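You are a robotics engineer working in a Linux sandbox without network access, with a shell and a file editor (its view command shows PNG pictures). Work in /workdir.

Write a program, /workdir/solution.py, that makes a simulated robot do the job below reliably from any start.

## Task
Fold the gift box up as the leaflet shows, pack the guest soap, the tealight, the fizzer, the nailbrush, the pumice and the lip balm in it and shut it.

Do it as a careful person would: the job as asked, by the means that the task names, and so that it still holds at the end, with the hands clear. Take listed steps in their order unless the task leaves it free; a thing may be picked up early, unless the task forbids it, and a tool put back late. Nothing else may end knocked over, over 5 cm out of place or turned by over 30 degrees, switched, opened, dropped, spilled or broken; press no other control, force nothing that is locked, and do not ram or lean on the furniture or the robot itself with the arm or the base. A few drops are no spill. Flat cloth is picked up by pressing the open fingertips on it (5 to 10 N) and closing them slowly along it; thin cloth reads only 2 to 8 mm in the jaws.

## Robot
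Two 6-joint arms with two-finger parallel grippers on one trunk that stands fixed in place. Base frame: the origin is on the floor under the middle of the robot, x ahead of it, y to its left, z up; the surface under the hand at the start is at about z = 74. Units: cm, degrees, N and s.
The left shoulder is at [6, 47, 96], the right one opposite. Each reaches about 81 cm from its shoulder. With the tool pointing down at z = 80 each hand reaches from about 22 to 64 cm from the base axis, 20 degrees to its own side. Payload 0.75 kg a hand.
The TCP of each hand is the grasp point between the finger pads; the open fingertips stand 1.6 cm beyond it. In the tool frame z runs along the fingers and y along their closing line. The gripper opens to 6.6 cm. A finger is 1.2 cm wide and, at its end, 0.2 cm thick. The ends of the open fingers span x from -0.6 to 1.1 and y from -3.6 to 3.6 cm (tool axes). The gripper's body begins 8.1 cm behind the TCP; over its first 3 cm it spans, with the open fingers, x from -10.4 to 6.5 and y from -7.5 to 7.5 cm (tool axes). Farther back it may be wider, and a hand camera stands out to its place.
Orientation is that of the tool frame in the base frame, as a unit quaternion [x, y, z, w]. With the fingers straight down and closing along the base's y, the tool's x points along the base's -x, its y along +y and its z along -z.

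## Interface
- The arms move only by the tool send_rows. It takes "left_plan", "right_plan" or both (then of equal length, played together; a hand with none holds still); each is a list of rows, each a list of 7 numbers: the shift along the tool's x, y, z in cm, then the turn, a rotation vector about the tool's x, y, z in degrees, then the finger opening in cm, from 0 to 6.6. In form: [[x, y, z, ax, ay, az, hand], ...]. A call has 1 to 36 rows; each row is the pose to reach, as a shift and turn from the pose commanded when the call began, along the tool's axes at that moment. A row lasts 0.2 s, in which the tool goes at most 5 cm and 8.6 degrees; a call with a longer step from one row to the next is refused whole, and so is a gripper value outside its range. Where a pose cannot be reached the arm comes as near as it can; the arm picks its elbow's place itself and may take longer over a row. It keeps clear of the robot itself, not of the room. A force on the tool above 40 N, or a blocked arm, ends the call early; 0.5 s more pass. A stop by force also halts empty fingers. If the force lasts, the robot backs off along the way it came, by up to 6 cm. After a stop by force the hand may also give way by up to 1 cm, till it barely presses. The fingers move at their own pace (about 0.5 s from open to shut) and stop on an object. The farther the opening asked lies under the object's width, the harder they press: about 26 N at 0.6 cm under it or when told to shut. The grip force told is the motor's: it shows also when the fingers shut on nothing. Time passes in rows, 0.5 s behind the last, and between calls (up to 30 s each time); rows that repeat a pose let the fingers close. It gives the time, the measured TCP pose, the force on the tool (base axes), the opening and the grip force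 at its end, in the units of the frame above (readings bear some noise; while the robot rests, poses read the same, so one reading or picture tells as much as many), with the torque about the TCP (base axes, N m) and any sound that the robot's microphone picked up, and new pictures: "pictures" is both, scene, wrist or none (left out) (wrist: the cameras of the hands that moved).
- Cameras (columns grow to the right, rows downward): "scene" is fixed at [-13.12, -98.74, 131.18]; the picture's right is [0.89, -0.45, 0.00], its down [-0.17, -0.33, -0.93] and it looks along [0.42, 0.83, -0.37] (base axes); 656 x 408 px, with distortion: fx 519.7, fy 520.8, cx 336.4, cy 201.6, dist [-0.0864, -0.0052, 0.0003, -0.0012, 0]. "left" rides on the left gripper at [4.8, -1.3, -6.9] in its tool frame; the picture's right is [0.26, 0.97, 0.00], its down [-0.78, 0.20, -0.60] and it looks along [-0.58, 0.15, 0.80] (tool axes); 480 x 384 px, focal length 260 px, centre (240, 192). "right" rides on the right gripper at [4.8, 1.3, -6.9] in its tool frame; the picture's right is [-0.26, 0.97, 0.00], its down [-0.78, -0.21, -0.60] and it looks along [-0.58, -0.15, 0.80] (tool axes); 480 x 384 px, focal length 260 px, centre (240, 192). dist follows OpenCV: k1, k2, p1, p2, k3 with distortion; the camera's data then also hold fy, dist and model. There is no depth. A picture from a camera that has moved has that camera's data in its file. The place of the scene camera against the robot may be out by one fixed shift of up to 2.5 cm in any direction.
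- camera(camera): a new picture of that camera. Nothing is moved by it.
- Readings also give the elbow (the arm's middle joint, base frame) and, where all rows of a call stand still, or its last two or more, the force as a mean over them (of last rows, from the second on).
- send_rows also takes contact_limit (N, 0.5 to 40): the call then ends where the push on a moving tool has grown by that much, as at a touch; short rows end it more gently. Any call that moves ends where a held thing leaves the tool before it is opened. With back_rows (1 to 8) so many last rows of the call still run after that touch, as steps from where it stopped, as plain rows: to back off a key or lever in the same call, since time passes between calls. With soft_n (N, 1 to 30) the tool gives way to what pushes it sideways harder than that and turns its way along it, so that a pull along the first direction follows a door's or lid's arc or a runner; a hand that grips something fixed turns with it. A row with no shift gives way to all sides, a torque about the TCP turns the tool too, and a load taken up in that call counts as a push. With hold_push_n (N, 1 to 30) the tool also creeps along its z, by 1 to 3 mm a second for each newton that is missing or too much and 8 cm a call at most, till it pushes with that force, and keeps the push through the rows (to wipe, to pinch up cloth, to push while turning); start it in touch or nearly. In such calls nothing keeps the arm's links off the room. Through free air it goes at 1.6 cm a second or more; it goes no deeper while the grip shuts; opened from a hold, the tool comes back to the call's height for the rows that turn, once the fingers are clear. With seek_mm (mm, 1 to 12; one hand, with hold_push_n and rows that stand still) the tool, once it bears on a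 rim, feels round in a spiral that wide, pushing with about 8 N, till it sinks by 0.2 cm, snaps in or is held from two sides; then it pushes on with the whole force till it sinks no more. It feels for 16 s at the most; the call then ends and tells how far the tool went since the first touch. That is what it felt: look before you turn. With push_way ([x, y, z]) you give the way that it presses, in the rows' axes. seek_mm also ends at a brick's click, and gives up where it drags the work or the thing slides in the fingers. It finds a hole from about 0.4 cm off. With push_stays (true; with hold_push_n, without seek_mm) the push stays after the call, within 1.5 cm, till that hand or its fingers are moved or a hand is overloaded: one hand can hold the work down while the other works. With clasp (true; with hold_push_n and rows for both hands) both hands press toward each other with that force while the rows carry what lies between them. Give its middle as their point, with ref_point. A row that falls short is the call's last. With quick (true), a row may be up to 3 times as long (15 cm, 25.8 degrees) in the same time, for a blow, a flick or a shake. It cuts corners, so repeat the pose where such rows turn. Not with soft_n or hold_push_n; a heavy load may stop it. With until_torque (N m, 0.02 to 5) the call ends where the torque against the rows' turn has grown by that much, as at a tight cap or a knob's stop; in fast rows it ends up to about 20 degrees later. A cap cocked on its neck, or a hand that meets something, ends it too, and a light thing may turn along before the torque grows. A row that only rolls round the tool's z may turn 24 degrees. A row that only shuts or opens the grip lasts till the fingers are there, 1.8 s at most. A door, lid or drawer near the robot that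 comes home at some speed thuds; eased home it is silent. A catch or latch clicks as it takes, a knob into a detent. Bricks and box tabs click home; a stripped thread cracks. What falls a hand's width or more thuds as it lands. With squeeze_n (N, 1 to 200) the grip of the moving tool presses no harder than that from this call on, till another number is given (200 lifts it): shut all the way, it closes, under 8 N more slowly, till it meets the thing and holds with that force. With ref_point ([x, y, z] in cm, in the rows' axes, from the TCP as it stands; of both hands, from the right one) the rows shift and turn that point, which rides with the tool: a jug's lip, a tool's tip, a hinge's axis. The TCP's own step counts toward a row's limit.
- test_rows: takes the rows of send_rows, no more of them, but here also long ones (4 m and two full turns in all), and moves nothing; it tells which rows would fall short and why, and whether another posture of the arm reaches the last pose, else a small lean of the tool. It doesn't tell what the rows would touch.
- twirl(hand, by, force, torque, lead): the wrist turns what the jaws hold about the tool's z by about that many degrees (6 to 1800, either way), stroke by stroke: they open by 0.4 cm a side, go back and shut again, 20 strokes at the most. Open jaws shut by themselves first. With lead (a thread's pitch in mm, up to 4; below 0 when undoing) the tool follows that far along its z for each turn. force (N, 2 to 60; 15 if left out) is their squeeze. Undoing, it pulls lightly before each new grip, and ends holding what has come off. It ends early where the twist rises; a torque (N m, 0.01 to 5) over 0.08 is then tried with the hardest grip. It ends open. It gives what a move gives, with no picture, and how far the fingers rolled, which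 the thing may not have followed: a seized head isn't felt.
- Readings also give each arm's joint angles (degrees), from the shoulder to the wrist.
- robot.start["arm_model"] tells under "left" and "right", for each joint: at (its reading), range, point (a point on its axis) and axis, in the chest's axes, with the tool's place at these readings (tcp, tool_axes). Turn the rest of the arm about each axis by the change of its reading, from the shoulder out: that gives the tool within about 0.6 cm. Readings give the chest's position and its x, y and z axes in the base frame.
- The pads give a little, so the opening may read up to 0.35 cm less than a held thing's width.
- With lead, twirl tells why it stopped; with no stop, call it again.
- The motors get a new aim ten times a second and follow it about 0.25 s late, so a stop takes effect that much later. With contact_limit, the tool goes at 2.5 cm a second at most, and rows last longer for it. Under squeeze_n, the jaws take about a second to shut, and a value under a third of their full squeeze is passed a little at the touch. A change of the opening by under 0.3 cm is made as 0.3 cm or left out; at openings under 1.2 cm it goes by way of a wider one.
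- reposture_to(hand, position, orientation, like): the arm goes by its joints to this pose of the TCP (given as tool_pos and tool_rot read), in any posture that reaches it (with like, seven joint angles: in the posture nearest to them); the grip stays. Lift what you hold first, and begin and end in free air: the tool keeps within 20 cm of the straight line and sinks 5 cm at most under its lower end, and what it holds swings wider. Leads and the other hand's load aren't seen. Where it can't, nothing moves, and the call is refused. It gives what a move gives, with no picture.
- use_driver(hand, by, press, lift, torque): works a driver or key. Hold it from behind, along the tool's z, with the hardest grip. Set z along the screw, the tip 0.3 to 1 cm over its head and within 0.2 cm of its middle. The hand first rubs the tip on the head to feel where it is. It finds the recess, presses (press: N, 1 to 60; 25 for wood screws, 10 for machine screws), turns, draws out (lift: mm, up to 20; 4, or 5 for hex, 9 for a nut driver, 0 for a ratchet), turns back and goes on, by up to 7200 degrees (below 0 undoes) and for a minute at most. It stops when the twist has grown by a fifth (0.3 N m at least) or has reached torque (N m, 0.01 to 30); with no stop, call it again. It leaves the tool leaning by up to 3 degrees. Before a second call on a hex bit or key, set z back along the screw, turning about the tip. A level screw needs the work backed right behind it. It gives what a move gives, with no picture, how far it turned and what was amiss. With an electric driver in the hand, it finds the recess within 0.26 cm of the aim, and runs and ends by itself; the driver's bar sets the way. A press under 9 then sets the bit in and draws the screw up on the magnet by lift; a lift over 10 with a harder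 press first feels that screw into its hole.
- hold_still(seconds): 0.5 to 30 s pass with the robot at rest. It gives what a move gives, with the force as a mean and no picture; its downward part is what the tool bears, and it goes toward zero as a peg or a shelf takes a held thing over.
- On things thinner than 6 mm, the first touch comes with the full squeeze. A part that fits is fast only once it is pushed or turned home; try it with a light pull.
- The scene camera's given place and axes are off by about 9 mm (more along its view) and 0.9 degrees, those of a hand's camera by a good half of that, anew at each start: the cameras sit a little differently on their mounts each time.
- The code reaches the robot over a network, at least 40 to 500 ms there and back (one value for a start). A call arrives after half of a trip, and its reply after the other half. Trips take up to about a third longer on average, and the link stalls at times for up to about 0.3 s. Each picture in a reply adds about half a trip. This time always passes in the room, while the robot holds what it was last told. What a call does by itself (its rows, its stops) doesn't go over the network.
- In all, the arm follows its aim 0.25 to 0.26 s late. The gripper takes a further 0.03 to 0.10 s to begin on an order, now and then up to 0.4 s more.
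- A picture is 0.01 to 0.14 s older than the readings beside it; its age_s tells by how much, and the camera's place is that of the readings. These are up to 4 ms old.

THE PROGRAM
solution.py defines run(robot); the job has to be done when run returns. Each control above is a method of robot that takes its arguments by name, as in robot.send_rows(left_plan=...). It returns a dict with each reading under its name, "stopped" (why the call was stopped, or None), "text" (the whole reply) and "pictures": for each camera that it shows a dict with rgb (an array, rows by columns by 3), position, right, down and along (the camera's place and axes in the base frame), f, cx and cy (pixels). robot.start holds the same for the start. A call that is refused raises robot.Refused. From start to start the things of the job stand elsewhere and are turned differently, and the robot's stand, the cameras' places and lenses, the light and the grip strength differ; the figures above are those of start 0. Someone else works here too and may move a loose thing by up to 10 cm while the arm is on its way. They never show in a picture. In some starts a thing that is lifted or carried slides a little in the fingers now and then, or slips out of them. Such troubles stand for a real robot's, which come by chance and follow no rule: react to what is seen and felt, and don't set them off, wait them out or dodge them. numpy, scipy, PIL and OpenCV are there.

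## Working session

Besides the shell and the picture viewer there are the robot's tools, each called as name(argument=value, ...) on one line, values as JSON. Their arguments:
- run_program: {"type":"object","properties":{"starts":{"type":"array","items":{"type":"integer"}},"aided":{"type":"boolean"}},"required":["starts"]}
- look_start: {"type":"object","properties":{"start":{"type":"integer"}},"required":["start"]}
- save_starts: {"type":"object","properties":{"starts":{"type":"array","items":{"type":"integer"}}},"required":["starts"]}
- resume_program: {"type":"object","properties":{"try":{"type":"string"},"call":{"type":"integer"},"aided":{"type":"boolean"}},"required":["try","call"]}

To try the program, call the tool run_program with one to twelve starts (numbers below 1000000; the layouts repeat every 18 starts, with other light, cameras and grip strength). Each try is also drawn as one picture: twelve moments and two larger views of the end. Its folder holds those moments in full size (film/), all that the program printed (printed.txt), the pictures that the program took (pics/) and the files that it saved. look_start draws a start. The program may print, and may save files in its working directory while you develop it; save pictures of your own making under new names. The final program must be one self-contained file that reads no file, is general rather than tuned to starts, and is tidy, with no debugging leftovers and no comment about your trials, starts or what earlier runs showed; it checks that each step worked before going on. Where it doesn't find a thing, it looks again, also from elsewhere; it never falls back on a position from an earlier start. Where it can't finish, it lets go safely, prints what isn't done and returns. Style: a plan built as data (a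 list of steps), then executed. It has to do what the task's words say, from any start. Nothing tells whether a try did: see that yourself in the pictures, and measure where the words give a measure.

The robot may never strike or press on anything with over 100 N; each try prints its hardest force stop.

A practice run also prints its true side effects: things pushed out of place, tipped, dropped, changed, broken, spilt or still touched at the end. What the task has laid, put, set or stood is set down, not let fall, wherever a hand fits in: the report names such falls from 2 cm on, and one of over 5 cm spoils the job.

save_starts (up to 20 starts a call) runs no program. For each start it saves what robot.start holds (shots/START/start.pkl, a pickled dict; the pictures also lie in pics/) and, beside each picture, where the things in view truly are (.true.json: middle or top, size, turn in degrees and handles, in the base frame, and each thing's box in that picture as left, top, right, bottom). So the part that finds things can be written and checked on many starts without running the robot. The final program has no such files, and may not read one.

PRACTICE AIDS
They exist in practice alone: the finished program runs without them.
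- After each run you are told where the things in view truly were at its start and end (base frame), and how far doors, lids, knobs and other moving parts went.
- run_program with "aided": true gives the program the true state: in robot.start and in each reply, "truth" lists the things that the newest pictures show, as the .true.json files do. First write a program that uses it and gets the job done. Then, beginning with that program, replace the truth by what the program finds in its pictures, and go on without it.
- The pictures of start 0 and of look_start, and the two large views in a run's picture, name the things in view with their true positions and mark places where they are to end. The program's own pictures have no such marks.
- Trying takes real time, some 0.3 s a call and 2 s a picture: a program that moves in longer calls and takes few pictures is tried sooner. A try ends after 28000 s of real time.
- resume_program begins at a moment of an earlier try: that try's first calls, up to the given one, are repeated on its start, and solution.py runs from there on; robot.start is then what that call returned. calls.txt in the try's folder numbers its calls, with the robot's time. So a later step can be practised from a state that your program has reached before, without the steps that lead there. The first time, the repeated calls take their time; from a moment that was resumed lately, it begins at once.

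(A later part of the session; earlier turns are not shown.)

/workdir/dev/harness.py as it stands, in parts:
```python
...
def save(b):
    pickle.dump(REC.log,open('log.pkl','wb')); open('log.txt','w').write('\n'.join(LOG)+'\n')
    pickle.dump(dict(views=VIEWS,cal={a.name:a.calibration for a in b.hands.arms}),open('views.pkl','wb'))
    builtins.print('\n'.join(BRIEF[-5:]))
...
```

```bash
cd /workdir && cat dev/harness.py dev/build.py dev/cb.py dev/lg.sh dev/ed.py dev/ov.py; ls runs | tail -30; cat src/f_track.py
```

```text
import pickle, base64, zlib, time, traceback, builtins
np.set_printoptions(suppress=True, linewidth=200, precision=2)
LOG=[]; VIEWS=[]; OFF=np.zeros(3); ASSIST=False; UNTIL=None; BRIEF=[]; STEP=-1; SPY=()
def note(*a): LOG.append('%d %.0f '%(REC.n,REC.t)+' '.join(map(str,a)))
def print(*a): note('##',*a); BRIEF.append('%d '%REC.n+' '.join(map(str,a)).replace('Trying to ','')[:110])
def tname(p): return p.replace(' wing',' lid wing').replace('flap','lid flap')
ab=lambda k:''.join(w[0] for w in k.split()).upper() if ' ' in k else k
class Rec:
    def __init__(s, robot, n0=0):
        s.robot=robot; s.start=robot.start; s.Refused=robot.Refused; s.log=[]; s.n=n0; s.truth={}; s.fresh={}; s.hands=None; s.t=0; s._old={}
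        s.eat(robot.start)
    def eat(s, r):
        s.t=r.get('time',s.t)
        if r.get('truth') and r.get('pictures'):
            s.fresh={t['name'].replace('gift box ',''):t for t in r['truth']}; s.truth.update(s.fresh)
    def __getattr__(s, k):
        f=getattr(s.robot,k)
        def g(**kw):
            spy=k=='send_rows' and STEP in SPY
            if spy: kw['pictures']='both'
            try: r=f(**kw)
            except s.Refused as e: note('REFUSED',k,e); raise
            s.n+=1; s.eat(r)
            e=dict(n=s.n,call=k,kw=kw,reply={a:b for a,b in r.items() if a not in('pictures','truth')},pics=list(r.get('pictures',{})))
            if s.hands is not None: e['arms']={a.name:dict(aim=a.aim.copy(),cal=a.calibration.copy(),drag=a.drag.copy()) for a in s.hands.arms}
            s.log.append(e)
            x=[l for l in r.get('text','').split('\n') if l and (not l.startswith(('left','right','time','chest','taken','stops so','stopped')) or 'reach' in l)]
            if r.get('stopped') or x: note('!!',(r.get('stopped') or '')[:90],x)
            if spy and s.hands is not None: note('spy',s.news(),s.where())
            return r
        return g
    def where(s):
        t=s.truth.get('gift box')
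        if not t: return ''
        p=vec(*t['centre'][:2],t['yaw'])+OFF; R=rot_z(p[2])
        return 'box %s '%p.round(1)+' '.join('%s %s F%s'%(a.name[0],((a.pose(np.array(s.log[-1]['reply'][a.name+'_joint angles'])[[0,1,3,4,5,6]])[0]-vec(*p[:2],74))@R).round(1),(np.array(s.log[-1]['reply'][a.name+'_wrist_force'])@R).round()) for a in s.hands.arms)
    def news(s):
        now={ab(k):'%.0f'%(t['now']+0.01) for k,t in sorted(s.fresh.items()) if 'now' in t}
        out=' '.join('%s=%s'%(k,v) for k,v in now.items() if abs(float(s._old.get(k,0))-float(v))>0.9); s._old.update(now); return out
def true_box(b):
    t=REC.fresh.get('gift box'); place=vec(*t['centre'][:2],t['yaw'])+OFF if t else None
    return place,{p:REC.fresh[tname(p)]['now'] for p in PANELS if 'now' in REC.fresh.get(tname(p),{})}
_view=Hands.view
def _logged(self,arm):
    v=_view(self,arm)
    VIEWS.append(dict(n=REC.n,arm=arm.name,joints=arm.joints.copy(),gap=arm.gap,cal=arm.calibration.copy(),png=cv2.imencode('.png',v.rgb)[1].tobytes(),f=v.focal,c=v.centre,truth=dict(REC.truth),fresh=list(REC.fresh),off=OFF.copy(),other=self.other(arm).joints.copy()))
    return v
Hands.view=_logged
_track=track; SHARES=[]
def track(*a):
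    r=_track(*a); SHARES.append(round(r[2],2)); return r
_glance=Bench.glance
def glance(b,arm,search=False):
    before=b.box; doubts=dict(b.doubts); SHARES.clear(); ok=_glance(b,arm,search)
    VIEWS[-1].update(prior=(before.place,before.angles,doubts),post=(b.box.place,b.box.angles,dict(b.doubts)),search=search)
    place,ang=true_box(b); s='glance %s%s #%d %s'%(arm.name[0],'*'*search,len(VIEWS)-1,SHARES)
    s+=' '+' '.join('%s=%.0f~%.0f'%(ab(p),b.box.angles[p],b.doubts[p]) for p in PANELS if doubts[p]>4 or abs(b.box.angles[p]-before.angles[p])>3)
    if place is not None:
        e=wrap(b.box.place-place); bad={p:a for p,a in ang.items() if abs(a-b.box.angles[p])>5}
        s+=' err %s | %s'%(e.round(1),REC.news())
        if bad: s+=' BAD '+' '.join('%s %.0f/%.0f'%(ab(p),b.box.angles[p],a) for p,a in bad.items())
        if ASSIST:
            if np.hypot(*e[:2])>0.7 or abs(e[2])>2.5: b.box=b.box.at(place); s+=' SETPLACE'
            bad|={p:a for p,a in ang.items() if b.doubts[p]>4.9}
            b.box=b.box.bent(bad); b.doubts|={p:2.0 for p in bad}; ok=True
    else: s+=' at %s'%b.box.place.round(1)
    note(s); return ok
Bench.glance=glance
_shift=Bench.shift
def shift(b,place): note('shift',b.box.place.round(1),'->',place.round(1)); _shift(b,place)
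Bench.shift=shift
_prep=Bench.prepare
def prepare(b,make,liked):
    arm,T=_prep(b,make,liked); note('prepared',arm.name,'q',arm.aim.round(),'hold',b.holder[0].aim.round()); return arm,T
Bench.prepare=prepare
_miss=Bench.miss
def miss(b,arm,stroke,touch):
    m=_miss(b,arm,stroke,touch); note('   miss',(m@rot_z(b.box.place[2])).round(2),'F',(arm.force@rot_z(b.box.place[2])).round()); return m
Bench.miss=miss
_sight=sight_ware
def sight_ware(b,views,name,*a):
    r=_sight(b,views,name,*a); t=REC.fresh.get(name); VIEWS[-1]['ware']=name
    note('sight #%d'%(len(VIEWS)-1),name,r,b.wares.get(name),t and (vec(*t['centre'][:2],t['yaw'])+OFF).round(1),sorted(round(c,1) for c,m,p in find_wares.options if m==name)); return r
_held=Haul.held_by
def held_by(h,arm): note('gap %.2f of %.1f'%(arm.gap,h.width)); return _held(h,arm)
Haul.held_by=held_by
def checkpoint(b,name,index):
    h=b.holder and (b.hands.arms.index(b.holder[0]),[(t.point,t.force) for t in b.holder[1].touches],tuple(b.holder[1][1:]),b.holder[2])
    st=dict(n=REC.n,arms=[dict(a.__dict__) for a in b.hands.arms],place=b.box.place,angles=b.box.angles,holder=h,depth=list(b.depth.values()),off=OFF.copy(),index=index,first=FIRST,
        rest={k:v for k,v in b.__dict__.items() if k not in('hands','box','holder','depth')})
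    pickle.dump(st,open('ck_%s.pkl'%name,'wb'))
def begin(robot):
    global REC,FIRST
    st=pickle.loads(zlib.decompress(base64.b64decode(STATE))) if STATE else None
    REC=Rec(robot,st['n'] if st else 0); hands=Hands(REC); REC.hands=hands; b=Bench(hands)
    if st:
        for a,d in zip(hands.arms,st['arms']): a.__dict__.update(d)
        b.__dict__.update(st['rest']); b.box=Box(st['place'],st['angles']); b.depth=dict(zip(hands.arms,st['depth'])); OFF[:]=st['off']; FIRST=st['first']
        if st['holder']:
            i,t,rest,held=st['holder']; b.holder=hands.arms[i],Stroke([Touch(p,b.box,f) for p,f in t],*rest),held
    return b,st
def save(b):
    pickle.dump(REC.log,open('log.pkl','wb')); open('log.txt','w').write('\n'.join(LOG)+'\n')
    pickle.dump(dict(views=VIEWS,cal={a.name:a.calibration for a in b.hands.arms}),open('views.pkl','wb'))
    builtins.print('\n'.join(BRIEF[-5:]))
def run(robot):
    global FIRST,STEP
    t0=time.time(); b,st=begin(robot); k=-1
    try:
        if not st:
            if not attempt(b,Step('find',chart_table)): return
            FIRST=b.box.place; VIEWS[0]['place']=FIRST; g=REC.truth.get('gift box')
            if g: OFF[:]=wrap(FIRST-vec(*g['centre'][:2],g['yaw']))
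            note('charted',FIRST,'off',OFF,'edge',b.edge,'leaflet',b.leaflet[0],{n[:3]:p.round(1).tolist() for n,p in b.wares.items()})
        plan=make_plan(Box(FIRST))
        for k in range(st['index'] if st else 0,UNTIL or len(plan)):
            STEP=k; checkpoint(b,str(k),k); note('== step',k,plan[k].what)
            if not attempt(b,plan[k],TRIES): break
        else: k+=1; checkpoint(b,str(k),k)
        attempt(b,Step('clear',finish),1)
    except Exception: print(traceback.format_exc()[-700:]); BRIEF.append(LOG[-1][-400:])
    finally:
        BRIEF.append('reached step %d, call %d, t %.0f, real %.0f'%(k,REC.n,REC.t,time.time()-t0)); save(b)
TRIES=4
# usage: build.py "python settings or file" [run checkpoint]
import sys,glob,base64,zlib,pickle,os
src=''.join(open(f).read() for f in sorted(glob.glob('/workdir/src/*.py')))
state=''
if len(sys.argv)>2:
    raw=open(f'/workdir/runs/{sys.argv[2]}/ck_{sys.argv[3]}.pkl','rb').read(); state=base64.b64encode(zlib.compress(raw)).decode()
    print('resume call',pickle.loads(raw)['n'])
extra=open(sys.argv[1]).read() if os.path.exists(sys.argv[1]) else sys.argv[1]
out=src+'\nSTATE=%r\n'%state+open('/workdir/dev/harness.py').read()+'\n'+extra+'\n'
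compile(out,'solution.py','exec'); open('/workdir/solution.py','w').write(out)
# cb.py run a b : calls in the box frame (box place from the last logged view)
exec(open('/workdir/dev/env.py').read())
run=sys.argv[1]; L=pickle.load(open(f'/workdir/runs/{run}/log.pkl','rb')); a,b=int(sys.argv[2]),int(sys.argv[3])
V=[v for v in pickle.load(open(f'/workdir/runs/{run}/views.pkl','rb'))['views'] if 'post' in v and v['n']<=a]
p=V[-1]['post'][0]; R=rot_z(p[2]); O=vec(*p[:2],74); print('box',p.round(1))
arms={x.name:x for x in ideal_arms()}
f=lambda v,n=1:' '.join(('%.'+str(n)+'f')%x for x in v)
for e in L:
    if a<=e['n']<=b:
        r=e['reply']; s='%d'%e['n']
        for n,arm in arms.items():
            if (n+'_plan' in e['kw'] or e['kw'].get('hand')==n) and (len(sys.argv)<5 or n[0] in sys.argv[4]):
                arm.read(r); arm.calibration=e['arms'][n]['cal']; tip,rot=arm.pose()
                s+=' |%s %s aim %s g%.1f/%.1f F %s'%(n[0],f((tip-O)@R),f((arm.pose(e['arms'][n]['aim'])[0]-O)@R),arm.gap,e['kw'].get(n+'_plan',[[0]*7])[-1][6],f(arm.force@R,0))
        print(s,'click'*r.get('text','').count('click'),(r.get('stopped') or '')[:40])
#!/bin/bash
# lg.sh run from to
sed 's/np.float64//g; s/  */ /g; s/\[ /[/g; s/\. / /g; s/\.\]/]/g' runs/$1/log.txt | awk -v a=$2 -v b=$3 '$1>=a && $1<=b' | cut -c1-${4:-200}
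def edit(f,*pairs):
    p='/workdir/'+(f if '/' in f else 'src/'+f+'.py'); s=open(p).read()
    for a,b in zip(pairs[::2],pairs[1::2]):
        assert s.count(a)==1,(f,s.count(a),a[:70]); s=s.replace(a,b)
    open(p,'w').write(s)
def between(f,a,b,new):
    p='/workdir/'+(f if '/' in f else 'src/'+f+'.py'); s=open(p).read()
    i=s.index(a); k=s.index(b,i+1) if b else len(s); open(p,'w').write(s[:i]+new+s[k:])
exec(open('/workdir/dev/env.py').read())
def tname(p): return 'gift box '*0+p.replace(' wing',' lid wing').replace('flap','lid flap')
def truth_box(v):
    T=v.d['truth']; g=T['gift box']
    return Box(vec(*g['centre'][:2],g['yaw'])+v.d['off'],{p:T[tname(p)]['now'] for p in PANELS if 'now' in T.get(tname(p),{})})
def draw(v,box,col=(255,0,0),im=None,s=1):
    im=cv2.resize(v.rgb,None,fx=s,fy=s,interpolation=cv2.INTER_CUBIC) if im is None else im
    if box is not None:
        _,px,_=outline(v,box,np.arange(len(EDGE_POINTS)),v.camera)
        for p in px: cv2.circle(im,tuple(np.round(p*s-0.5).astype(int)),1,col,-1)
    return im
if __name__=='__main__':
    ims=[]
    cachev={}
    for a in sys.argv[1:]:
        run,ks=a.split(':')
        V=cachev.setdefault(run,None) or load_views(run); cachev[run]=V
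        for k in ks.split(','):
            v=V[int(k)]; im=draw(v,None)
            cv2.putText(im,run[-7:]+' #'+k,(5,14),0,0.5,(255,255,0),1); ims.append(im)
    grid_png(ims,3)
044_start2
045_start2
046_start2
047_start2
048_start2
049_start2
050_start2
051_start2
052_start2
053_start2
054_start1
054_start10
054_start13
054_start4
055_start1
055_start11
055_start2
055_start4
056_start18
056_start20
056_start21
056_start23
056_start24
056_start25
056_start26
056_start27
056_start28
056_start30
056_start31
056_start32


# ---------------------------------------------------------------- following the box in pictures

def is_cut(name, a, b):
    """Whether a panel's edge between two corners is a cut and no crease."""
    creases = [other.crease for other in PANELS.values() if other.parent == name] + [PANELS[name].crease]
    return not any(np.linalg.norm(np.cross(c - a, unit(b - a))) < 0.01 and np.linalg.norm(c - (a + b) / 2) < 1
                   for c in creases)


def edge_samples():
    """Points on the edges of both faces of each panel, the ways out and along there, the panel's number, and
    whether the edge is a cut."""
    samples = [(a + (b - a) * t + face * UP, normal, unit(b - a), (k, is_cut(name, a, b), 0))
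               for k, (name, panel) in enumerate(PANELS.items()) for a, b, normal in panel.edges()
               for count in [int(np.linalg.norm(b - a) / 0.6)] for t in (np.arange(count) + 0.5) / max(count, 1)
               for face in (CARD / 2, -CARD / 2)]
    points, outward, along, kind = np.array(samples).transpose(1, 0, 2)
    return points, outward, along, kind[:, 0].astype(int), kind[:, 1] > 0


def panel_planes():
    """Nine planes round each panel: their normals, a point on each, and whether it is a cut edge."""
    planes = []
    for name, panel in PANELS.items():
        own = [(normal, a, is_cut(name, a, b)) for a, b, normal in panel.edges()]
        own += [(face * UP, panel.crease + face * UP * CARD / 2, False) for face in (1, -1)]
        planes.append(own + own[-1:] * (9 - len(own)))
    return [np.array([[plane[k] for plane in own] for own in planes]) for k in range(3)]


EDGE_POINTS, EDGE_OUTWARD, EDGE_ALONG, EDGE_OWNER, EDGE_CUT = edge_samples()
PLANE_NORMALS, PLANE_POINTS, PLANE_CUT = panel_planes()
STATES = [[rolled(wall, fold) for wall in range(0, 71, 5) for fold in range(0, 131, 10)] + [rolled(89, 179)],
          [{"back wall": wall, "lid": lid} for wall in range(0, 91, 3) for lid in range(-4, 97, 4)],
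          *([{name: angle} for angle in range(-60 if "ear" in name else 0, 125, 2)]
            for name in PANELS if name.endswith(("side", "ear", "wing", "flap")))]


def edges_of(names):
    return np.flatnonzero(np.isin(EDGE_OWNER, [list(PANELS).index(name) for name in names]))


def edge_points(box, chosen):
    """Some edge samples in the base frame, and their panels' turns."""
    shifts, rots = (np.array(part)[EDGE_OWNER[chosen]] for part in zip(*map(box.carry, PANELS)))
    return shifts + np.einsum("nij,nj->ni", rots, EDGE_POINTS[chosen]), rots


def shoot(box, eye, rays):
    """How many of its lengths each ray goes till it meets the box, and whether it meets a printed face."""
    shifts, rots = map(np.array, zip(*map(box.carry, PANELS)))
    normals = np.einsum("pij,pkj->kpi", rots, PLANE_NORMALS)
    ahead = np.sum(normals * (shifts + np.einsum("pij,pkj->kpi", rots, PLANE_POINTS) - eye), -1)
    rate = normals @ rays.T
    meet = ahead[..., None] / np.where(np.abs(rate) < 1e-9, 1e-9, rate)
    entering = np.where(rate < 0, meet, -np.inf)
    enter = entering.max(0)
    depth = np.where((enter < np.where(rate < 0, np.inf, meet).min(0)) & (enter > 0), enter, np.inf)
    first = depth.argmin(0)
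    plane = entering[:, first, np.arange(len(rays))].argmax(0)
    return depth.min(0), np.isfinite(depth.min(0)) & ~PLANE_CUT[first, plane]


def outline(view, box, chosen, camera):
    """Those edge samples at which the picture should show a printed face end: numbers, pixels and ways out."""
    points, rots = edge_points(box, chosen)
    outward, along = (np.einsum("nij,nj->ni", rots, ways[chosen]) for ways in (EDGE_OUTWARD, EDGE_ALONG))
    pixels, normals = view.across(points, outward, along, camera)
    keep = np.all([view.lookup(view.hidden, pixels + k * normals, 1.0) < 0.1 for k in (-3, 3)], 0)
    keep[keep] = shoot(box, camera[0], points[keep] - camera[0])[0] > 0.995
    chosen, pixels, normals = chosen[keep], pixels[keep], normals[keep]
    inner, outer = (shoot(box, camera[0], view.rays(pixels + k * normals, camera))[1] for k in (-0.7, 0.7))
    keep = inner != outer
    return chosen[keep], pixels[keep], (normals * np.where(inner, 1, -1)[:, None])[keep]


def face_ends(view, pixels, normals, window):
    """How sharply a printed face ends near each pixel, and how far along the normal."""
    steps = np.arange(-window - 1.5, window + 1.51, 0.5)
    ray = pixels[:, None] + normals[:, None] * steps[None, :, None]
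    level = np.mean([view.lookup(view.teal, ray + k * (normals[:, None, ::-1] * (1, -1))) for k in (-2, 0, 2)], 0)
    fall = (level[:, :-4] - level[:, 4:]) * (view.lookup(view.hidden, ray[:, 2:-2], 1.0) < 0.1)
    peak = 1 + (np.minimum(fall, 0.45) + 0.05 * fall - 0.15 * np.abs(steps[2:-2]) / window)[:, 1:-1].argmax(1)
    near = np.clip(peak[:, None] + np.arange(-3, 4), 0, fall.shape[1] - 1)
    weight = np.maximum(np.take_along_axis(fall, near, 1), 1e-3) ** 2
    return np.sqrt(weight.max(1)), np.sum(weight * steps[2 + near], 1) / weight.sum(1)


def agreement(view, box, shown, moving):
    """How well a picture bears out the area that some panels cover and the cut edges of the moving ones, in pixels."""
    mask = np.zeros(view.card.shape, np.uint8)
    for name in shown:
        corners = np.clip(view.project(box.corners(name)) - 0.5, -2000, 2000)
        cv2.fillConvexPoly(mask, np.round(corners * 8).astype(np.int32), 1, cv2.LINE_8, 3)
    chosen = edges_of(moving)[::2]
    chosen = chosen[EDGE_CUT[chosen]]
    points, rots = edge_points(box, chosen)
    points, sight = points - rots[:, :, 2] * CARD / 2, view.camera[0] - points
    facing = np.einsum("nij,nj,ni->n", rots, EDGE_OUTWARD[chosen], sight) / np.linalg.norm(sight, axis=1) ** 3
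    areas = 0.6 * CARD * view.focal[0] ** 2 * np.maximum(facing, 0)
    areas *= shoot(box, view.camera[0], points - view.camera[0])[0] > 0.995
    return np.sum(view.evidence[mask > 0]) + areas @ view.lookup(view.cuts, view.project(points))


def scan(view, box, doubts, states):
    """Of some states of a few creases, the one within their doubts that a picture bears out best by far, or none."""
    creases = list(states[0])
    lost = {name for crease, doubt in doubts.items() if doubt > 12 and crease not in creases for name in family(crease)}
    shown = [name for name in PANELS if name not in lost]
    moving = [name for name in family(creases[0]) if name not in lost]
    states = [state for state in states if all(abs(state[name] - box.angles[name]) <= doubts[name] + 2 for name in creases)]
    if not (moving and states):
        return {}
    boxes = [box.bent(state) for state in states]
    scores = np.array([agreement(view, bent, shown, moving) for bent in boxes])
    ends = np.array([[bent.on(name, PANELS[name].length) for name in creases] for bent in boxes])
    rivals = np.linalg.norm(ends - ends[scores.argmax()], axis=-1).max(1) > 1.1 * len(creases)
    return states[scores.argmax()] if scores.max() > scores[rivals].max(initial=-np.inf) + 30 else {}


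def refine(view, box, doubts, shift, windows):
    """Fit the place and the creases that are in doubt by a few degrees to a picture.
    Gives the box, the doubts that are left and the share of its outline that fits."""
    lost = {name for crease, doubt in doubts.items() if doubt > 12 for name in family(crease)}
    free = [name for name, doubt in doubts.items() if doubt > 0 and name not in lost]
    chosen = edges_of([name for name in PANELS if name not in lost])
    pivot = box.point(0, 0)

    def state(x):
        tilt = turn((x[4], x[5], 0))
        return (Box(x[:3], box.angles | dict(zip(free, x[6:]))),
                (pivot + tilt @ (view.camera[0] - pivot) + x[3] * UP, tilt @ view.camera[1]))

    x = mean = vec(*box.place, 0, 0, 0, *(box.angles[name] for name in free))
    spread = vec(shift, shift, 3 * shift, 0.2, 0.5, 0.5, *(doubts[name] for name in free))
    for window in windows:
        seen, pixels, normals = outline(view, state(x)[0], chosen, state(x)[1])
        sharp, offset = face_ends(view, pixels, normals, window)
        found = sharp > 0.25
        if found.sum() < 12:
            return box, doubts, 0.0
        target = (pixels + normals * offset[:, None])[found]

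        def miss(values):
            now, camera = state(values)
            return np.sum((view.project(edge_points(now, seen[found])[0], camera) - target) * normals[found], 1)

        x, covariance = solve(miss, x, mean, spread, 2.5, max(window / 4, 1), 2)
    left = dict(zip(free, np.sqrt(np.diag(covariance))[6:]))
    return state(x)[0], doubts | left, np.sum(np.abs(miss(x)) < 1.3) / max(len(seen), 30)


def track(view, box, doubts, shift):
    """Fit the box to a picture, from a place that may be out by a shift and creases that are in doubt.
    Gives the box, the doubts that are left and the share of its outline that fits."""
    box, doubts = refine(view, box, doubts, shift, (18, 12, 7, 4))[0], dict(doubts)
    for states in STATES:
        if max(doubts[name] for name in states[0]) > 12:
            angles = scan(view, box, doubts, states)
            box, doubts = box.bent(angles), doubts | dict.fromkeys(angles, 4.5)
    return refine(view, box, doubts, shift, (8, 5, 3, 3))
```

View /workdir/start0/pics/000_scene.png

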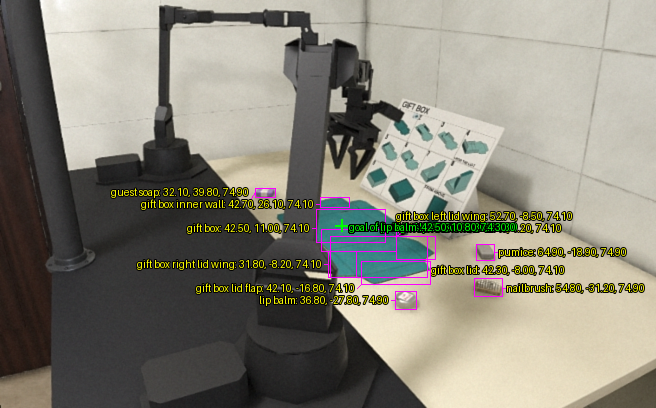

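```bash
cd /workdir && for r in 20:491 28:357 18:401; do s=${r%:*}; c=${r#*:}; echo "=== $s"; dev/lg.sh 056_start$s $c $((c+48)) 190 | grep -v "miss\|glance"; done
```

```text
=== 20
491 1204 == step 17 shut the lid
492 1206 spy box [37.2 -7.3 -179.6] l [-3.6 -38.9 34.3] F[-1 1 2] r [-4.5 23 34.7] F[-8 -4 3]
493 1210 spy box [37.2 -7.3 -179.6] l [-2.3 -5.5 11 ] F[9 -9 2] r [-4.4 23.1 34.6] F[-7 -4 4]
494 1212 spy box [37.2 -7.3 -179.6] l [0.1 -7.1 6 ] F[-2 1 4] r [-4.4 23.1 34.6] F[-7 -4 3]
495 1214 spy BW=31 FW=91 LFE=91 LS=90 box [37.2 -7.3 -179.6] l [0.1 -7 5.6] F[7 -9 24] r [-4.4 23.1 34.6] F[-5 -3 3]
496 1218 spy box [37.2 -7.3 -179.6] l [0.1 -7 5.6] F[5 -7 23] r [0.3 24.3 19.6] F[-1 -0 3]
496 1218 prepared right q [-3 1 125 55 70 105] hold [46 44 87 50 41 -110]
497 1226 spy BW=76 LBE=89 lid=39 box [37.2 -7.3 -179.6] l [0.2 -7 5.6] F[3 -8 24] r [0.3 6.6 10.1] F[6 5 5]
498 1229 spy BW=91 LBE=100 lid=53 LF=66 box [37.9 -6.9 -177.6] l [0.1 -7 5.6] F[0 -7 24] r [0.6 3.4 8 ] F[17 23 20]
499 1232 spy FW=89 LBE=93 lid=54 LF=60 box [38 -5.7 -177.6] l [0.5 -9 8.7] F[-8 10 -5] r [0.7 3.6 8 ] F[3 4 5]
500 1234 spy lid=51 LF=93 RBE=93 box [38.1 -5.5 -177.6] l [0.4 -6.1 8.8] F[8 -14 1] r [0.7 3.7 8.2] F[3 7 8]
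501 1235 spy lid=53 LF=101 box [38.1 -5.5 -177.6] l [0.3 -5.9 8.2] F[7 -12 1] r [0.7 3.6 8.1] F[5 11 14]
502 1237 spy lid=52 LF=118 RBE=92 box [37.9 -5.2 -176.6] l [0.4 -4.7 8.1] F[6 -14 1] r [0.6 3.6 8.2] F[2 8 11]
503 1238 spy BW=90 LF=133 RBE=90 box [37.6 -4.9 -176.6] l [0.5 -3.7 8.3] F[7 -17 3] r [0.6 3.7 8.2] F[3 7 10]
504 1240 spy BW=89 lid=53 LF=134 box [37.7 -4.9 -176.6] l [0.5 -3.4 8.4] F[9 -23 5] r [0.6 3.9 8.2] F[1 11 10]
505 1242 spy BW=87 lid=57 LF=132 RBE=89 box [37.8 -4.9 -176.6] l [0.4 -3.6 7.9] F[-2 -12 7] r [0.6 3.9 8 ] F[5 16 17]
506 1243 spy BW=83 lid=67 LF=126 box [37.9 -4.9 -177.6] l [0.5 -4.1 6.7] F[-0 -16 6] r [0.6 4 7.6] F[7 20 19]
507 1245 spy BW=84 LBE=89 lid=69 LF=124 box [38.1 -5 -177.6] l [0.4 -4.4 6.2] F[-1 -18 7] r [0.6 3.8 7.5] F[7 18 22]
508 1246 spy lid=71 LF=121 box [38.2 -5.1 -178.6] l [0.4 -4.6 5.7] F[-0 -20 6] r [0.6 3.7 7.3] F[7 19 23]
509 1248 spy box [38.3 -5.1 -179.6] l [0.4 -4.7 5.5] F[-4 -17 -1] r [0.5 3.7 7.3] F[12 23 27]
510 1250 spy BW=90 LLW=95 lid=85 LF=94 box [37.1 -4.8 -179.6] l [-0.2 -8.1 8.8] F[-8 9 -5] r [0.7 2.9 5.9] F[-2 0 5]
511 1252 spy BW=89 lid=94 LF=86 box [37.1 -4.8 -179.6] l [-0.2 -8.1 8.7] F[-8 8 -5] r [0.3 3.4 5.3] F[4 0 7]
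512 1254 spy lid=93 LF=87 box [37.1 -4.8 -179.6] l [-0.2 -8.1 8.8] F[-7 8 -4] r [0.2 3.3 5.3] F[4 -0 26]
513 1257 spy BW=88 lid=94 LF=86 box [37.1 -4.8 -179.6] l [-0.2 -8.2 8.9] F[-7 8 -5] r [-0.1 3.5 11.2] F[-0 0 -6]
514 1260 spy box [37.1 -4.8 -179.6] l [-4.6 -36.3 34.2] F[2 1 -6] r [-0.2 3.4 11.3] F[-0 0 -6]
515 1262 spy box [37.1 -4.8 -179.6] l [-4.6 -36.4 34.3] F[0 -1 -6] r [-1 11.9 16.3] F[-8 -4 -3]
516 1266 spy box [37.1 -4.8 -179.6] l [-4.6 -36.4 34.4] F[-0 1 -4] r [-4.6 24.8 34.9] F[0 0 -4]
=== 28
357 912 == step 17 shut the lid
358 916 spy box [36.7 -7.4 -180.2] l [-4.2 -39.5 34.5] F[-0 0 0] r [-4 23.4 34.2] F[-8 -4 4]
359 919 spy box [36.7 -7.4 -180.2] l [-2 -4.9 11.8] F[9 -9 2] r [-3.9 23.4 34.2] F[-7 -4 3]
360 922 spy box [36.7 -7.4 -180.2] l [-0.3 -7.3 6 ] F[0 1 4] r [-3.9 23.5 34.2] F[-6 -4 3]
361 924 spy FW=91 box [36.7 -7.4 -180.2] l [-0.3 -7.2 5.6] F[5 -5 24] r [-3.9 23.5 34.2] F[-6 -3 2]
362 927 spy box [36.7 -7.4 -180.2] l [-0.3 -7.2 5.5] F[6 -6 26] r [-0 24.7 19.4] F[-1 -1 4]
362 927 prepared right q [0 7 117 45 75 -126] hold [43 44 85 58 44 -135]
363 935 spy BW=87 lid=17 box [36.8 -7.5 -180.2] l [-0.2 -7.3 5.5] F[5 -6 22] r [0.1 6.8 10.2] F[7 7 2]
364 938 spy BW=91 FW=90 LBE=104 lid=54 LF=64 box [37 -7.3 -179.2] l [-0.3 -7.3 5.5] F[4 -8 23] r [0 3.4 8.1] F[12 21 17]
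365 940 spy FW=89 LBE=99 lid=55 LF=59 RBE=99 box [37.1 -5.9 -177.2] l [-0.1 -9.2 8.8] F[-8 9 -6] r [0.3 3.5 8 ] F[3 5 5]
366 943 spy lid=51 LF=91 RBE=98 box [37.1 -5.8 -178.2] l [-0.2 -6.3 9.2] F[7 -12 1] r [0.2 3.6 8.2] F[3 6 9]
367 944 spy lid=52 LF=102 box [37.1 -5.6 -178.2] l [-0.2 -5.8 8.6] F[7 -13 2] r [0.1 3.7 8.2] F[2 8 13]
368 946 spy lid=51 LF=117 box [36.9 -5.3 -176.2] l [-0.2 -4.7 8.4] F[6 -13 1] r [0.3 3.7 8.1] F[5 9 10]
369 948 spy LF=134 RBE=95 box [36.4 -5 -174.2] l [-0.3 -3.5 8.4] F[7 -13 2] r [0.1 3.7 8.2] F[4 7 9]
370 949 spy BW=90 LF=135 box [36.5 -5 -174.2] l [-0.2 -3.2 8.6] F[9 -23 5] r [0.2 3.8 8.3] F[3 12 11]
371 951 spy BW=86 LBE=91 lid=59 LF=131 RBE=89 box [36.5 -5 -174.2] l [-0.2 -3.5 7.7] F[-0 -12 6] r [0.1 3.9 8 ] F[9 17 18]
372 952 spy BW=83 LBE=90 lid=66 LF=126 box [36.6 -5 -174.2] l [-0.3 -4 6.8] F[-0 -13 7] r [0.2 3.9 7.7] F[10 18 20]
373 954 spy BW=84 LBE=89 lid=70 LF=124 box [36.7 -5 -174.2] l [-0.2 -4.2 6.3] F[-0 -19 9] r [0.2 3.9 7.5] F[9 20 23]
374 956 spy BW=85 LLW=90 lid=75 LF=120 RLW=88 box [36.9 -5.1 -175.2] l [-0.2 -4.4 5.6] F[-1 -19 7] r [0.2 3.9 7.3] F[7 19 24]
375 957 spy box [36.9 -5.1 -175.2] l [-0.2 -4.5 5.5] F[-5 -15 1] r [0.2 3.9 7.2] F[10 22 27]
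376 960 spy BW=91 lid=84 LF=95 box [36.9 -5.1 -175.2] l [-0.7 -8.5 8.7] F[-9 9 -6] r [1.2 2.5 6 ] F[-2 1 6]
377 961 spy BW=88 lid=95 LF=84 box [36.9 -5.1 -175.2] l [-0.7 -8.6 8.7] F[-9 8 -5] r [0.4 3.3 5.4] F[3 2 9]
378 963 spy box [36.9 -5.1 -175.2] l [-0.6 -8.6 8.7] F[-8 7 -5] r [0.2 3.1 5.3] F[5 1 25]
379 967 spy box [36.9 -5.1 -175.2] l [-0.6 -8.6 8.7] F[-6 6 -5] r [0.3 3.2 11.1] F[-4 -2 -5]
380 970 spy box [36.9 -5.1 -175.2] l [-8.1 -36 34.7] F[-1 0 -3] r [0.2 3.1 11.3] F[-5 -3 -4]
381 973 spy box [36.9 -5.1 -175.2] l [-8.2 -36.2 34.8] F[-2 2 -1] r [-3.3 10.3 23.8] F[-9 -6 -0]
382 975 spy box [36.9 -5.1 -175.2] l [-8.2 -36.1 34.9] F[-3 3 -1] r [-2.3 26 34.3] F[0 -1 -4]
=== 18
401 1112 == step 17 shut the lid
402 1116 spy box [37.2 -3 179.3] l [-2.9 -34.4 34.7] F[-0 -0 0] r [-4.3 27.1 34.8] F[-8 -4 4]
403 1119 spy box [37.2 -3 179.3] l [-2.5 -5.3 11 ] F[9 -8 2] r [-4.3 27.1 34.7] F[-9 -4 4]
404 1121 spy box [37.2 -3 179.3] l [0.2 -7.2 6.2] F[1 0 3] r [-4.2 27.1 34.7] F[-8 -3 3]
405 1124 spy FW=91 box [37.2 -3 179.3] l [0.2 -7.1 5.5] F[6 -7 24] r [-4.2 27.1 34.7] F[-7 -4 3]
406 1129 spy box [37.2 -3 179.3] l [0.2 -7.2 5.5] F[5 -6 25] r [-0.2 24.9 19.1] F[-1 -1 4]
406 1129 prepared right q [10 8 115 43 72 -116] hold [40 42 92 52 46 58]
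407 1138 spy BW=91 lid=29 box [37.2 -3 179.3] l [0.2 -7.2 5.4] F[1 -7 26] r [0.4 5.4 9.3] F[7 7 5]
408 1140 spy lid=58 LF=67 box [37.4 -2.9 180.3] l [0.2 -7.2 5.4] F[5 -9 25] r [0.5 3.3 7.8] F[15 25 18]
409 1143 spy FW=89 LS=91 lid=59 LF=63 box [37.8 -1.9 -178.7] l [0.5 -9.6 8.8] F[-8 7 -5] r [0.6 3.4 7.8] F[4 6 5]
410 1146 spy BW=89 lid=63 LF=92 box [37.8 -1.9 -178.7] l [0.4 -6.3 9.4] F[7 -10 3] r [0.7 3.3 7.7] F[4 4 3]
411 1148 spy lid=75 LF=84 box [37.8 -1.9 -178.7] l [0.4 -6 8.8] F[7 -10 2] r [1 3 7.3] F[1 5 4]
412 1150 spy lid=77 LF=82 box [37.8 -1.9 -178.7] l [0.3 -5.8 8.4] F[7 -15 1] r [1.1 2.9 7.2] F[-1 3 4]
413 1151 spy lid=78 LF=83 box [37.8 -1.9 -178.7] l [0.6 -5.5 8.1] F[8 -20 5] r [1.1 2.9 7.3] F[3 10 5]
414 1153 spy LLW=96 box [37.8 -1.9 -178.7] l [0.3 -4.9 8.3] F[5 -22 6] r [1.1 2.9 7.4] F[-0 8 6]
415 1155 spy LF=82 box [37.8 -1.9 -178.7] l [0.2 -4.8 8.2] F[-7 -13 11] r [1 3 7.4] F[4 14 10]
416 1157 spy box [37.8 -1.9 -178.7] l [0.2 -4.8 8.2] F[0 -18 15] r [1.1 2.9 7.4] F[10 22 19]
417 1159 spy lid=79 LF=81 WT=85 box [37.8 -1.9 -178.7] l [0.2 -4.8 8.1] F[3 -22 21] r [1 2.9 7.4] F[8 21 23]
418 1161 spy RLW=88 WT=89 box [37.8 -1.9 -178.7] l [0.1 -4.8 8.1] F[2 -23 26] r [1 2.9 7.3] F[12 24 27]
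419 1162 !! stopped in row 2 (right hand): the force on the tool passed its limit at 40 N (the reading []
419 1162 spy LF=71 WT=90 box [37.8 -1.9 -178.7] l [0.2 -4.7 8.2] F[-1 1 1] r [0.9 2.9 7.4] F[-0 -0 1]
419 1162 ## Trying to shut the lid: stopped in row 2 (right hand): the force on the tool passed its limit at 40 N (the readings are from after the stop); the commanded pose is now the measur
420 1166 spy BW=86 LF=66 box [37.8 -1.9 -178.7] l [-0.2 -6.6 14.3] F[-1 2 -4] r [0.9 2.9 7.4] F[-0 0 1]
421 1169 spy BW=69 IW=89 lid=57 box [37.8 -3.5 -178.7] l [-0.4 -8.2 14.4] F[-3 4 -4] r [0.6 3.6 13 ] F[-3 -3 -5]
423 1172 spy box [37.8 -3.5 -178.7] l [-3.8 -34.1 34.4] F[-5 4 2] r [0.6 3.6 13.1] F[-3 -4 -4]
425 1176 spy BW=51 lid=46 box [37.8 -3.5 -178.7] l [-3.7 -34.2 34.3] F[-5 3 2] r [-2.6 27.1 34.5] F[1 -1 -5]
426 1179 spy box [37.8 -3.5 -178.7] l [3.6 -4.4 17 ] F[13 -13 -2] r [-2.6 27.1 34.6] F[1 -0 -4]
427 1184 spy box [37.8 -3.5 -178.7] l [3.6 -4.4 17 ] F[9 -9 0] r [7.1 15.8 29.5] F[-6 -4 2]
428 1188 spy box [37.8 -3.5 -178.7] l [-0 -2.9 23.5] F[-12 13 2] r [7.1 15.8 29.4] F[-5 -5 1]
429 1190 spy box [37.8 -3.5 -178.7] l [-0 -2.9 23.6] F[-10 13 1] r [-2.5 27.3 34 ] F[8 4 -6]
430 1194 spy LBE=89 box [37.8 -3.5 -178.7] l [-2.6 -5.5 11 ] F[-1 2 3] r [-2.5 27.3 34.1] F[5 2 -4]
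431 1196 spy box [37.8 -3.5 -178.7] l [0.3 -7 6 ] F[-1 1 4] r [-2.5 27.3 34.2] F[5 2 -3]
432 1199 spy FW=91 box [37.8 -3.5 -178.7] l [0.2 -7 5.6] F[7 -7 25] r [-2.5 27.3 34.2] F[5 2 -3]
433 1203 spy box [37.8 -3.6 -178.7] l [0.3 -7.1 5.5] F[6 -8 26] r [0.4 14.2 15.1] F[-2 -1 4]
433 1203 prepared right q [23 15 121 66 51 61] hold [41 42 91 52 45 60]
434 1210 spy BW=91 lid=58 LF=68 box [38.1 -3.4 -178.7] l [0.4 -7.1 5.5] F[1 -9 26] r [1 2.7 8.4] F[14 25 19]
435 1212 spy BW=90 FW=89 lid=64 LF=54 box [38.1 -3.4 -178.7] l [0.8 -10.7 8.8] F[-7 7 -4] r [1.3 1.6 8.1] F[3 4 4]
436 1215 spy BW=86 lid=70 LF=69 box [38.1 -3.4 -178.7] l [0.5 -7.7 9.3] F[8 -8 3] r [1.4 1.6 8 ] F[2 3 4]
437 1217 spy lid=79 LF=66 box [38.1 -3.4 -178.7] l [1 -6.8 8.8] F[6 -7 2] r [1.4 1.4 7.2] F[6 5 5]
438 1219 spy lid=81 box [38.1 -3.4 -178.7] l [0.9 -6.4 8.5] F[7 -8 3] r [1.6 1.2 7.1] F[1 3 2]
439 1221 spy lid=82 box [38.1 -3.4 -178.7] l [1.1 -5.8 8.4] F[8 -7 4] r [2 0.8 7.2] F[3 3 5]
440 1223 spy LF=65 box [38.1 -3.4 -178.7] l [1.1 -5.3 8.3] F[7 -9 3] r [2.2 0.7 7.3] F[5 5 3]
441 1224 spy lid=84 LF=61 box [38.1 -3.4 -178.7] l [1 -5.4 7.9] F[1 -1 4] r [2.3 0.6 7 ] F[3 4 4]
442 1226 spy lid=86 LF=47 box [38.1 -3.4 -178.7] l [1.1 -5.6 7.1] F[0 -0 4] r [2.3 0.5 6.6] F[4 5 6]
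443 1228 spy BW=87 lid=89 LF=33 box [38.1 -3.4 -178.7] l [1.1 -5.6 6.5] F[-0 0 6] r [2.2 0.4 6.4] F[4 4 7]
444 1230 spy lid=91 LF=15 box [38.1 -3.4 -178.7] l [0.9 -5.6 6.2] F[-1 0 6] r [2.3 0.3 6.1] F[5 6 8]
445 1232 spy LF=5 box [38.1 -3.4 -178.7] l [1 -5.6 6 ] F[2 -1 6] r [2.1 0.1 6.1] F[3 3 10]
446 1235 spy LF=3 box [38.1 -3.4 -178.7] l [0.6 -10.7 8.9] F[-8 5 -4] r [2.1 0.2 6 ] F[2 3 10]
447 1237 spy LF=2 box [38.1 -3.4 -178.7] l [0.7 -10.8 8.9] F[-7 7 -5] r [0.5 0.9 6 ] F[3 3 15]
448 1239 spy lid=93 LF=-40 box [38.1 -3.4 -178.7] l [0.6 -10.7 9 ] F[-7 5 -4] r [0.1 0.9 5.7] F[5 3 26]
449 1243 spy lid=62 LF=-7 box [38.1 -3.7 -178.7] l [0.6 -11.1 9 ] F[-6 5 -6] r [0.6 0.7 11.1] F[1 2 -6]
```

```bash
cd /workdir && ls runs/056_start18/pics | sed -n '1,400p' | tr '\n' ' ' | cut -c1-1500; cat dev/env.py; python dev/cb.py 056_start18 405 419
```

```text
000_left.json 000_left.png 000_right.json 000_right.png 000_scene.json 000_scene.png 003_left.json 003_left.png 003_right.json 003_right.png 005_left.json 005_left.png 005_right.json 005_right.png 006_left.json 006_left.png 006_right.json 006_right.png 008_left.json 008_left.png 008_right.json 008_right.png 009_left.json 009_left.png 009_right.json 009_right.png 011_left.json 011_left.png 011_right.json 011_right.png 012_left.json 012_left.png 012_right.json 012_right.png 017_left.json 017_left.png 018_left.json 018_left.png 020_left.json 020_left.png 022_right.json 022_right.png 024_right.json 024_right.png 025_right.json 025_right.png 028_left.json 028_left.png 038_left.json 038_left.png 039_left.json 039_left.png 044_right.json 044_right.png 050_left.json 050_left.png 050_right.json 050_right.png 051_right.json 051_right.png 058_left.json 058_left.png 058_right.json 058_right.png 060_right.json 060_right.png 073_right.json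 073_right.png 077_left.json 077_left.png 085_left.json 085_left.png 088_right.json 088_right.png 092_left.json 092_left.png 097_left.json 097_left.png 097_right.json 097_right.png 098_left.json 098_left.png 112_left.json 112_left.png 116_right.json 116_right.png 120_left.json 120_left.png 125_left.json 125_left.png 130_left.json 130_left.png 134_left.json 134_left.png 142_left.json 142_left.png 145_right.json 145_right.png 148_left.json 148_left.png 153_left.json 153_left.png 156_right.json 156_right.png 160_left.json 160_left.png 164_left.json 164_left.
import sys,glob,pickle
exec(''.join(open(f).read() for f in sorted(glob.glob('/workdir/src/*.py'))))
np.set_printoptions(suppress=True, linewidth=200, precision=2)
def ideal_arms():
    r={n+k:v for n in('left','right') for k,v in (('_joint angles',[30,10,0,80,0,80,0]),('_opening',6.6),('_wrist_force',[0,0,0]))}
    return Arm('left',r),Arm('right',r)
def load_views(run):
    D=pickle.load(open(f'/workdir/runs/{run}/views.pkl','rb')); out=[]
    for d in D['views']:
        a={x.name:x for x in ideal_arms()}[d['arm']]; a.joints=d['joints']; a.gap=d['gap']; a.calibration=d['cal'] if np.any(d['cal']) else D['cal'][d['arm']]
        v=View(dict(rgb=cv2.imdecode(np.frombuffer(d['png'],np.uint8),1),f=d['f'][0],fy=d['f'][1],cx=d['c'][0],cy=d['c'][1]),a); v.d=d; out.append(v)
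    return out
def grid_png(ims,cols,path='/workdir/v/a.png',scale=1):
    from PIL import Image
    ims=list(ims)+[0*ims[0]]*(-len(ims)%cols)
    im=Image.fromarray(np.vstack([np.hstack(ims[r:r+cols]) for r in range(0,len(ims),cols)]).astype(np.uint8))
    im.resize((int(im.width*scale),int(im.height*scale)),Image.LANCZOS).save(path)
box [ 37.2  -3.  180.1]
405 |l 0.1 -7.2 5.5 aim 0.8 -8.2 2.7 g0.0/0.0 F 6 -7 24  
406 |r 0.1 24.8 19.1 aim 0.2 24.7 19.4 g0.0/0.0 F -1 -1 4  
407 |l 0.1 -7.2 5.4 aim 1.3 -7.7 2.9 g0.0/0.0 F 1 -7 26 |r 0.5 5.4 9.3 aim 0.9 5.2 9.3 g0.0/0.0 F 7 7 5  
408 |l 0.0 -7.4 5.4 aim 1.1 -8.0 2.8 g0.0/0.0 F 5 -9 25 |r 0.3 3.2 7.8 aim 0.7 2.1 7.6 g0.0/0.0 F 15 25 18  
409 |l 0.1 -10.7 8.8 aim -0.0 -10.6 8.8 g0.0/0.0 F -8 7 -5  
410 |l -0.1 -7.5 9.4 aim 0.0 -7.2 9.4 g0.0/0.0 F 7 -9 3  
411 |l -0.1 -7.2 8.8 aim 0.4 -6.6 8.9 g0.0/0.0 F 8 -10 2 |r 0.3 1.9 7.3 aim 1.2 1.7 7.1 g0.0/0.0 F 1 5 4  
412 |l -0.2 -7.0 8.4 aim 0.9 -5.9 8.6 g0.0/0.0 F 8 -15 1 |r 0.4 1.8 7.2 aim 1.4 1.4 7.1 g0.0/0.0 F -1 3 4  
413 |l 0.1 -6.6 8.1 aim 1.6 -4.8 8.6 g0.0/0.0 F 8 -20 5 |r 0.4 1.8 7.3 aim 1.7 1.2 7.2 g0.0/0.0 F 3 10 5  
414 |l -0.2 -6.1 8.3 aim 2.3 -3.6 8.9 g0.0/0.0 F 5 -22 6 |r 0.4 1.8 7.4 aim 1.9 1.0 7.2 g0.0/0.0 F -0 8 6  
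415 |l -0.3 -5.9 8.2 aim 2.6 -3.5 8.4 g0.0/0.0 F -6 -13 11 |r 0.3 1.8 7.4 aim 1.9 0.9 6.9 g0.0/0.0 F 4 14 10  
416 |l -0.3 -5.9 8.2 aim 2.6 -3.6 7.7 g0.0/0.0 F 0 -18 15 |r 0.4 1.8 7.4 aim 2.0 0.9 6.4 g0.0/0.0 F 10 23 19  
417 |l -0.3 -5.9 8.1 aim 2.4 -3.7 7.1 g0.0/0.0 F 3 -22 21 |r 0.3 1.8 7.4 aim 2.0 0.8 6.0 g0.0/0.0 F 8 21 23  
418 |l -0.4 -5.9 8.1 aim 2.1 -4.0 6.5 g0.0/0.0 F 3 -23 26 |r 0.4 1.8 7.3 aim 1.9 0.8 5.5 g0.0/0.0 F 12 24 27  
419 |l -0.3 -5.9 8.2 aim 1.7 -4.4 6.3 g0.0/0.0 F -1 1 1 |r 0.2 1.8 7.4 aim 1.9 0.9 5.1 g0.0/0.0 F -0 -0 1  stopped in row 2 (right hand): the force
```

```bash
cd /workdir && cat > dev/pp.py <<'E'
# pp.py run name,name,... [cols]: pictures of a run's pics folder in a grid
import sys,cv2,numpy as np
from PIL import Image
ims=[]
for n in sys.argv[2].split(','):
    im=np.array(Image.open(f'/workdir/runs/{sys.argv[1]}/pics/{n}.png').convert('RGB'))
    if 'scene' in n: im=cv2.resize(im[130:322,215:455],(480,384),interpolation=cv2.INTER_CUBIC)
    im=np.ascontiguousarray(im); cv2.putText(im,n,(5,14),0,0.5,(255,255,0),1); ims.append(im)
c=int(sys.argv[3]) if len(sys.argv)>3 else 3
ims+=[0*ims[0]]*(-len(ims)%c)
Image.fromarray(np.vstack([np.hstack(ims[r:r+c]) for r in range(0,len(ims),c)])).save('/workdir/v/a.png')
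E
ls runs/056_start18/pics | grep -E "^(40[5-9]|41[0-5])" | grep png | tr '\n' ' '; python dev/pp.py 056_start18 409_left,410_left,411_left,409_right,410_right,411_right,409_scene,410_scene,411_scene
```

```text
406_right.png 411_right.png 415_right.png Traceback (most recent call last):
  File "/workdir/dev/pp.py", line 6, in <module>
    im=np.array(Image.open(f'/workdir/runs/{sys.argv[1]}/pics/{n}.png').convert('RGB'))
                ~~~~~~~~~~^^^^^^^^^^^^^^^^^^^^^^^^^^^^^^^^^^^^^^^^^^^^^
    fp = builtins.open(filename, "rb")
FileNotFoundError: [Errno 2] No such file or directory: '/workdir/runs/056_start18/pics/409_left.png'
```

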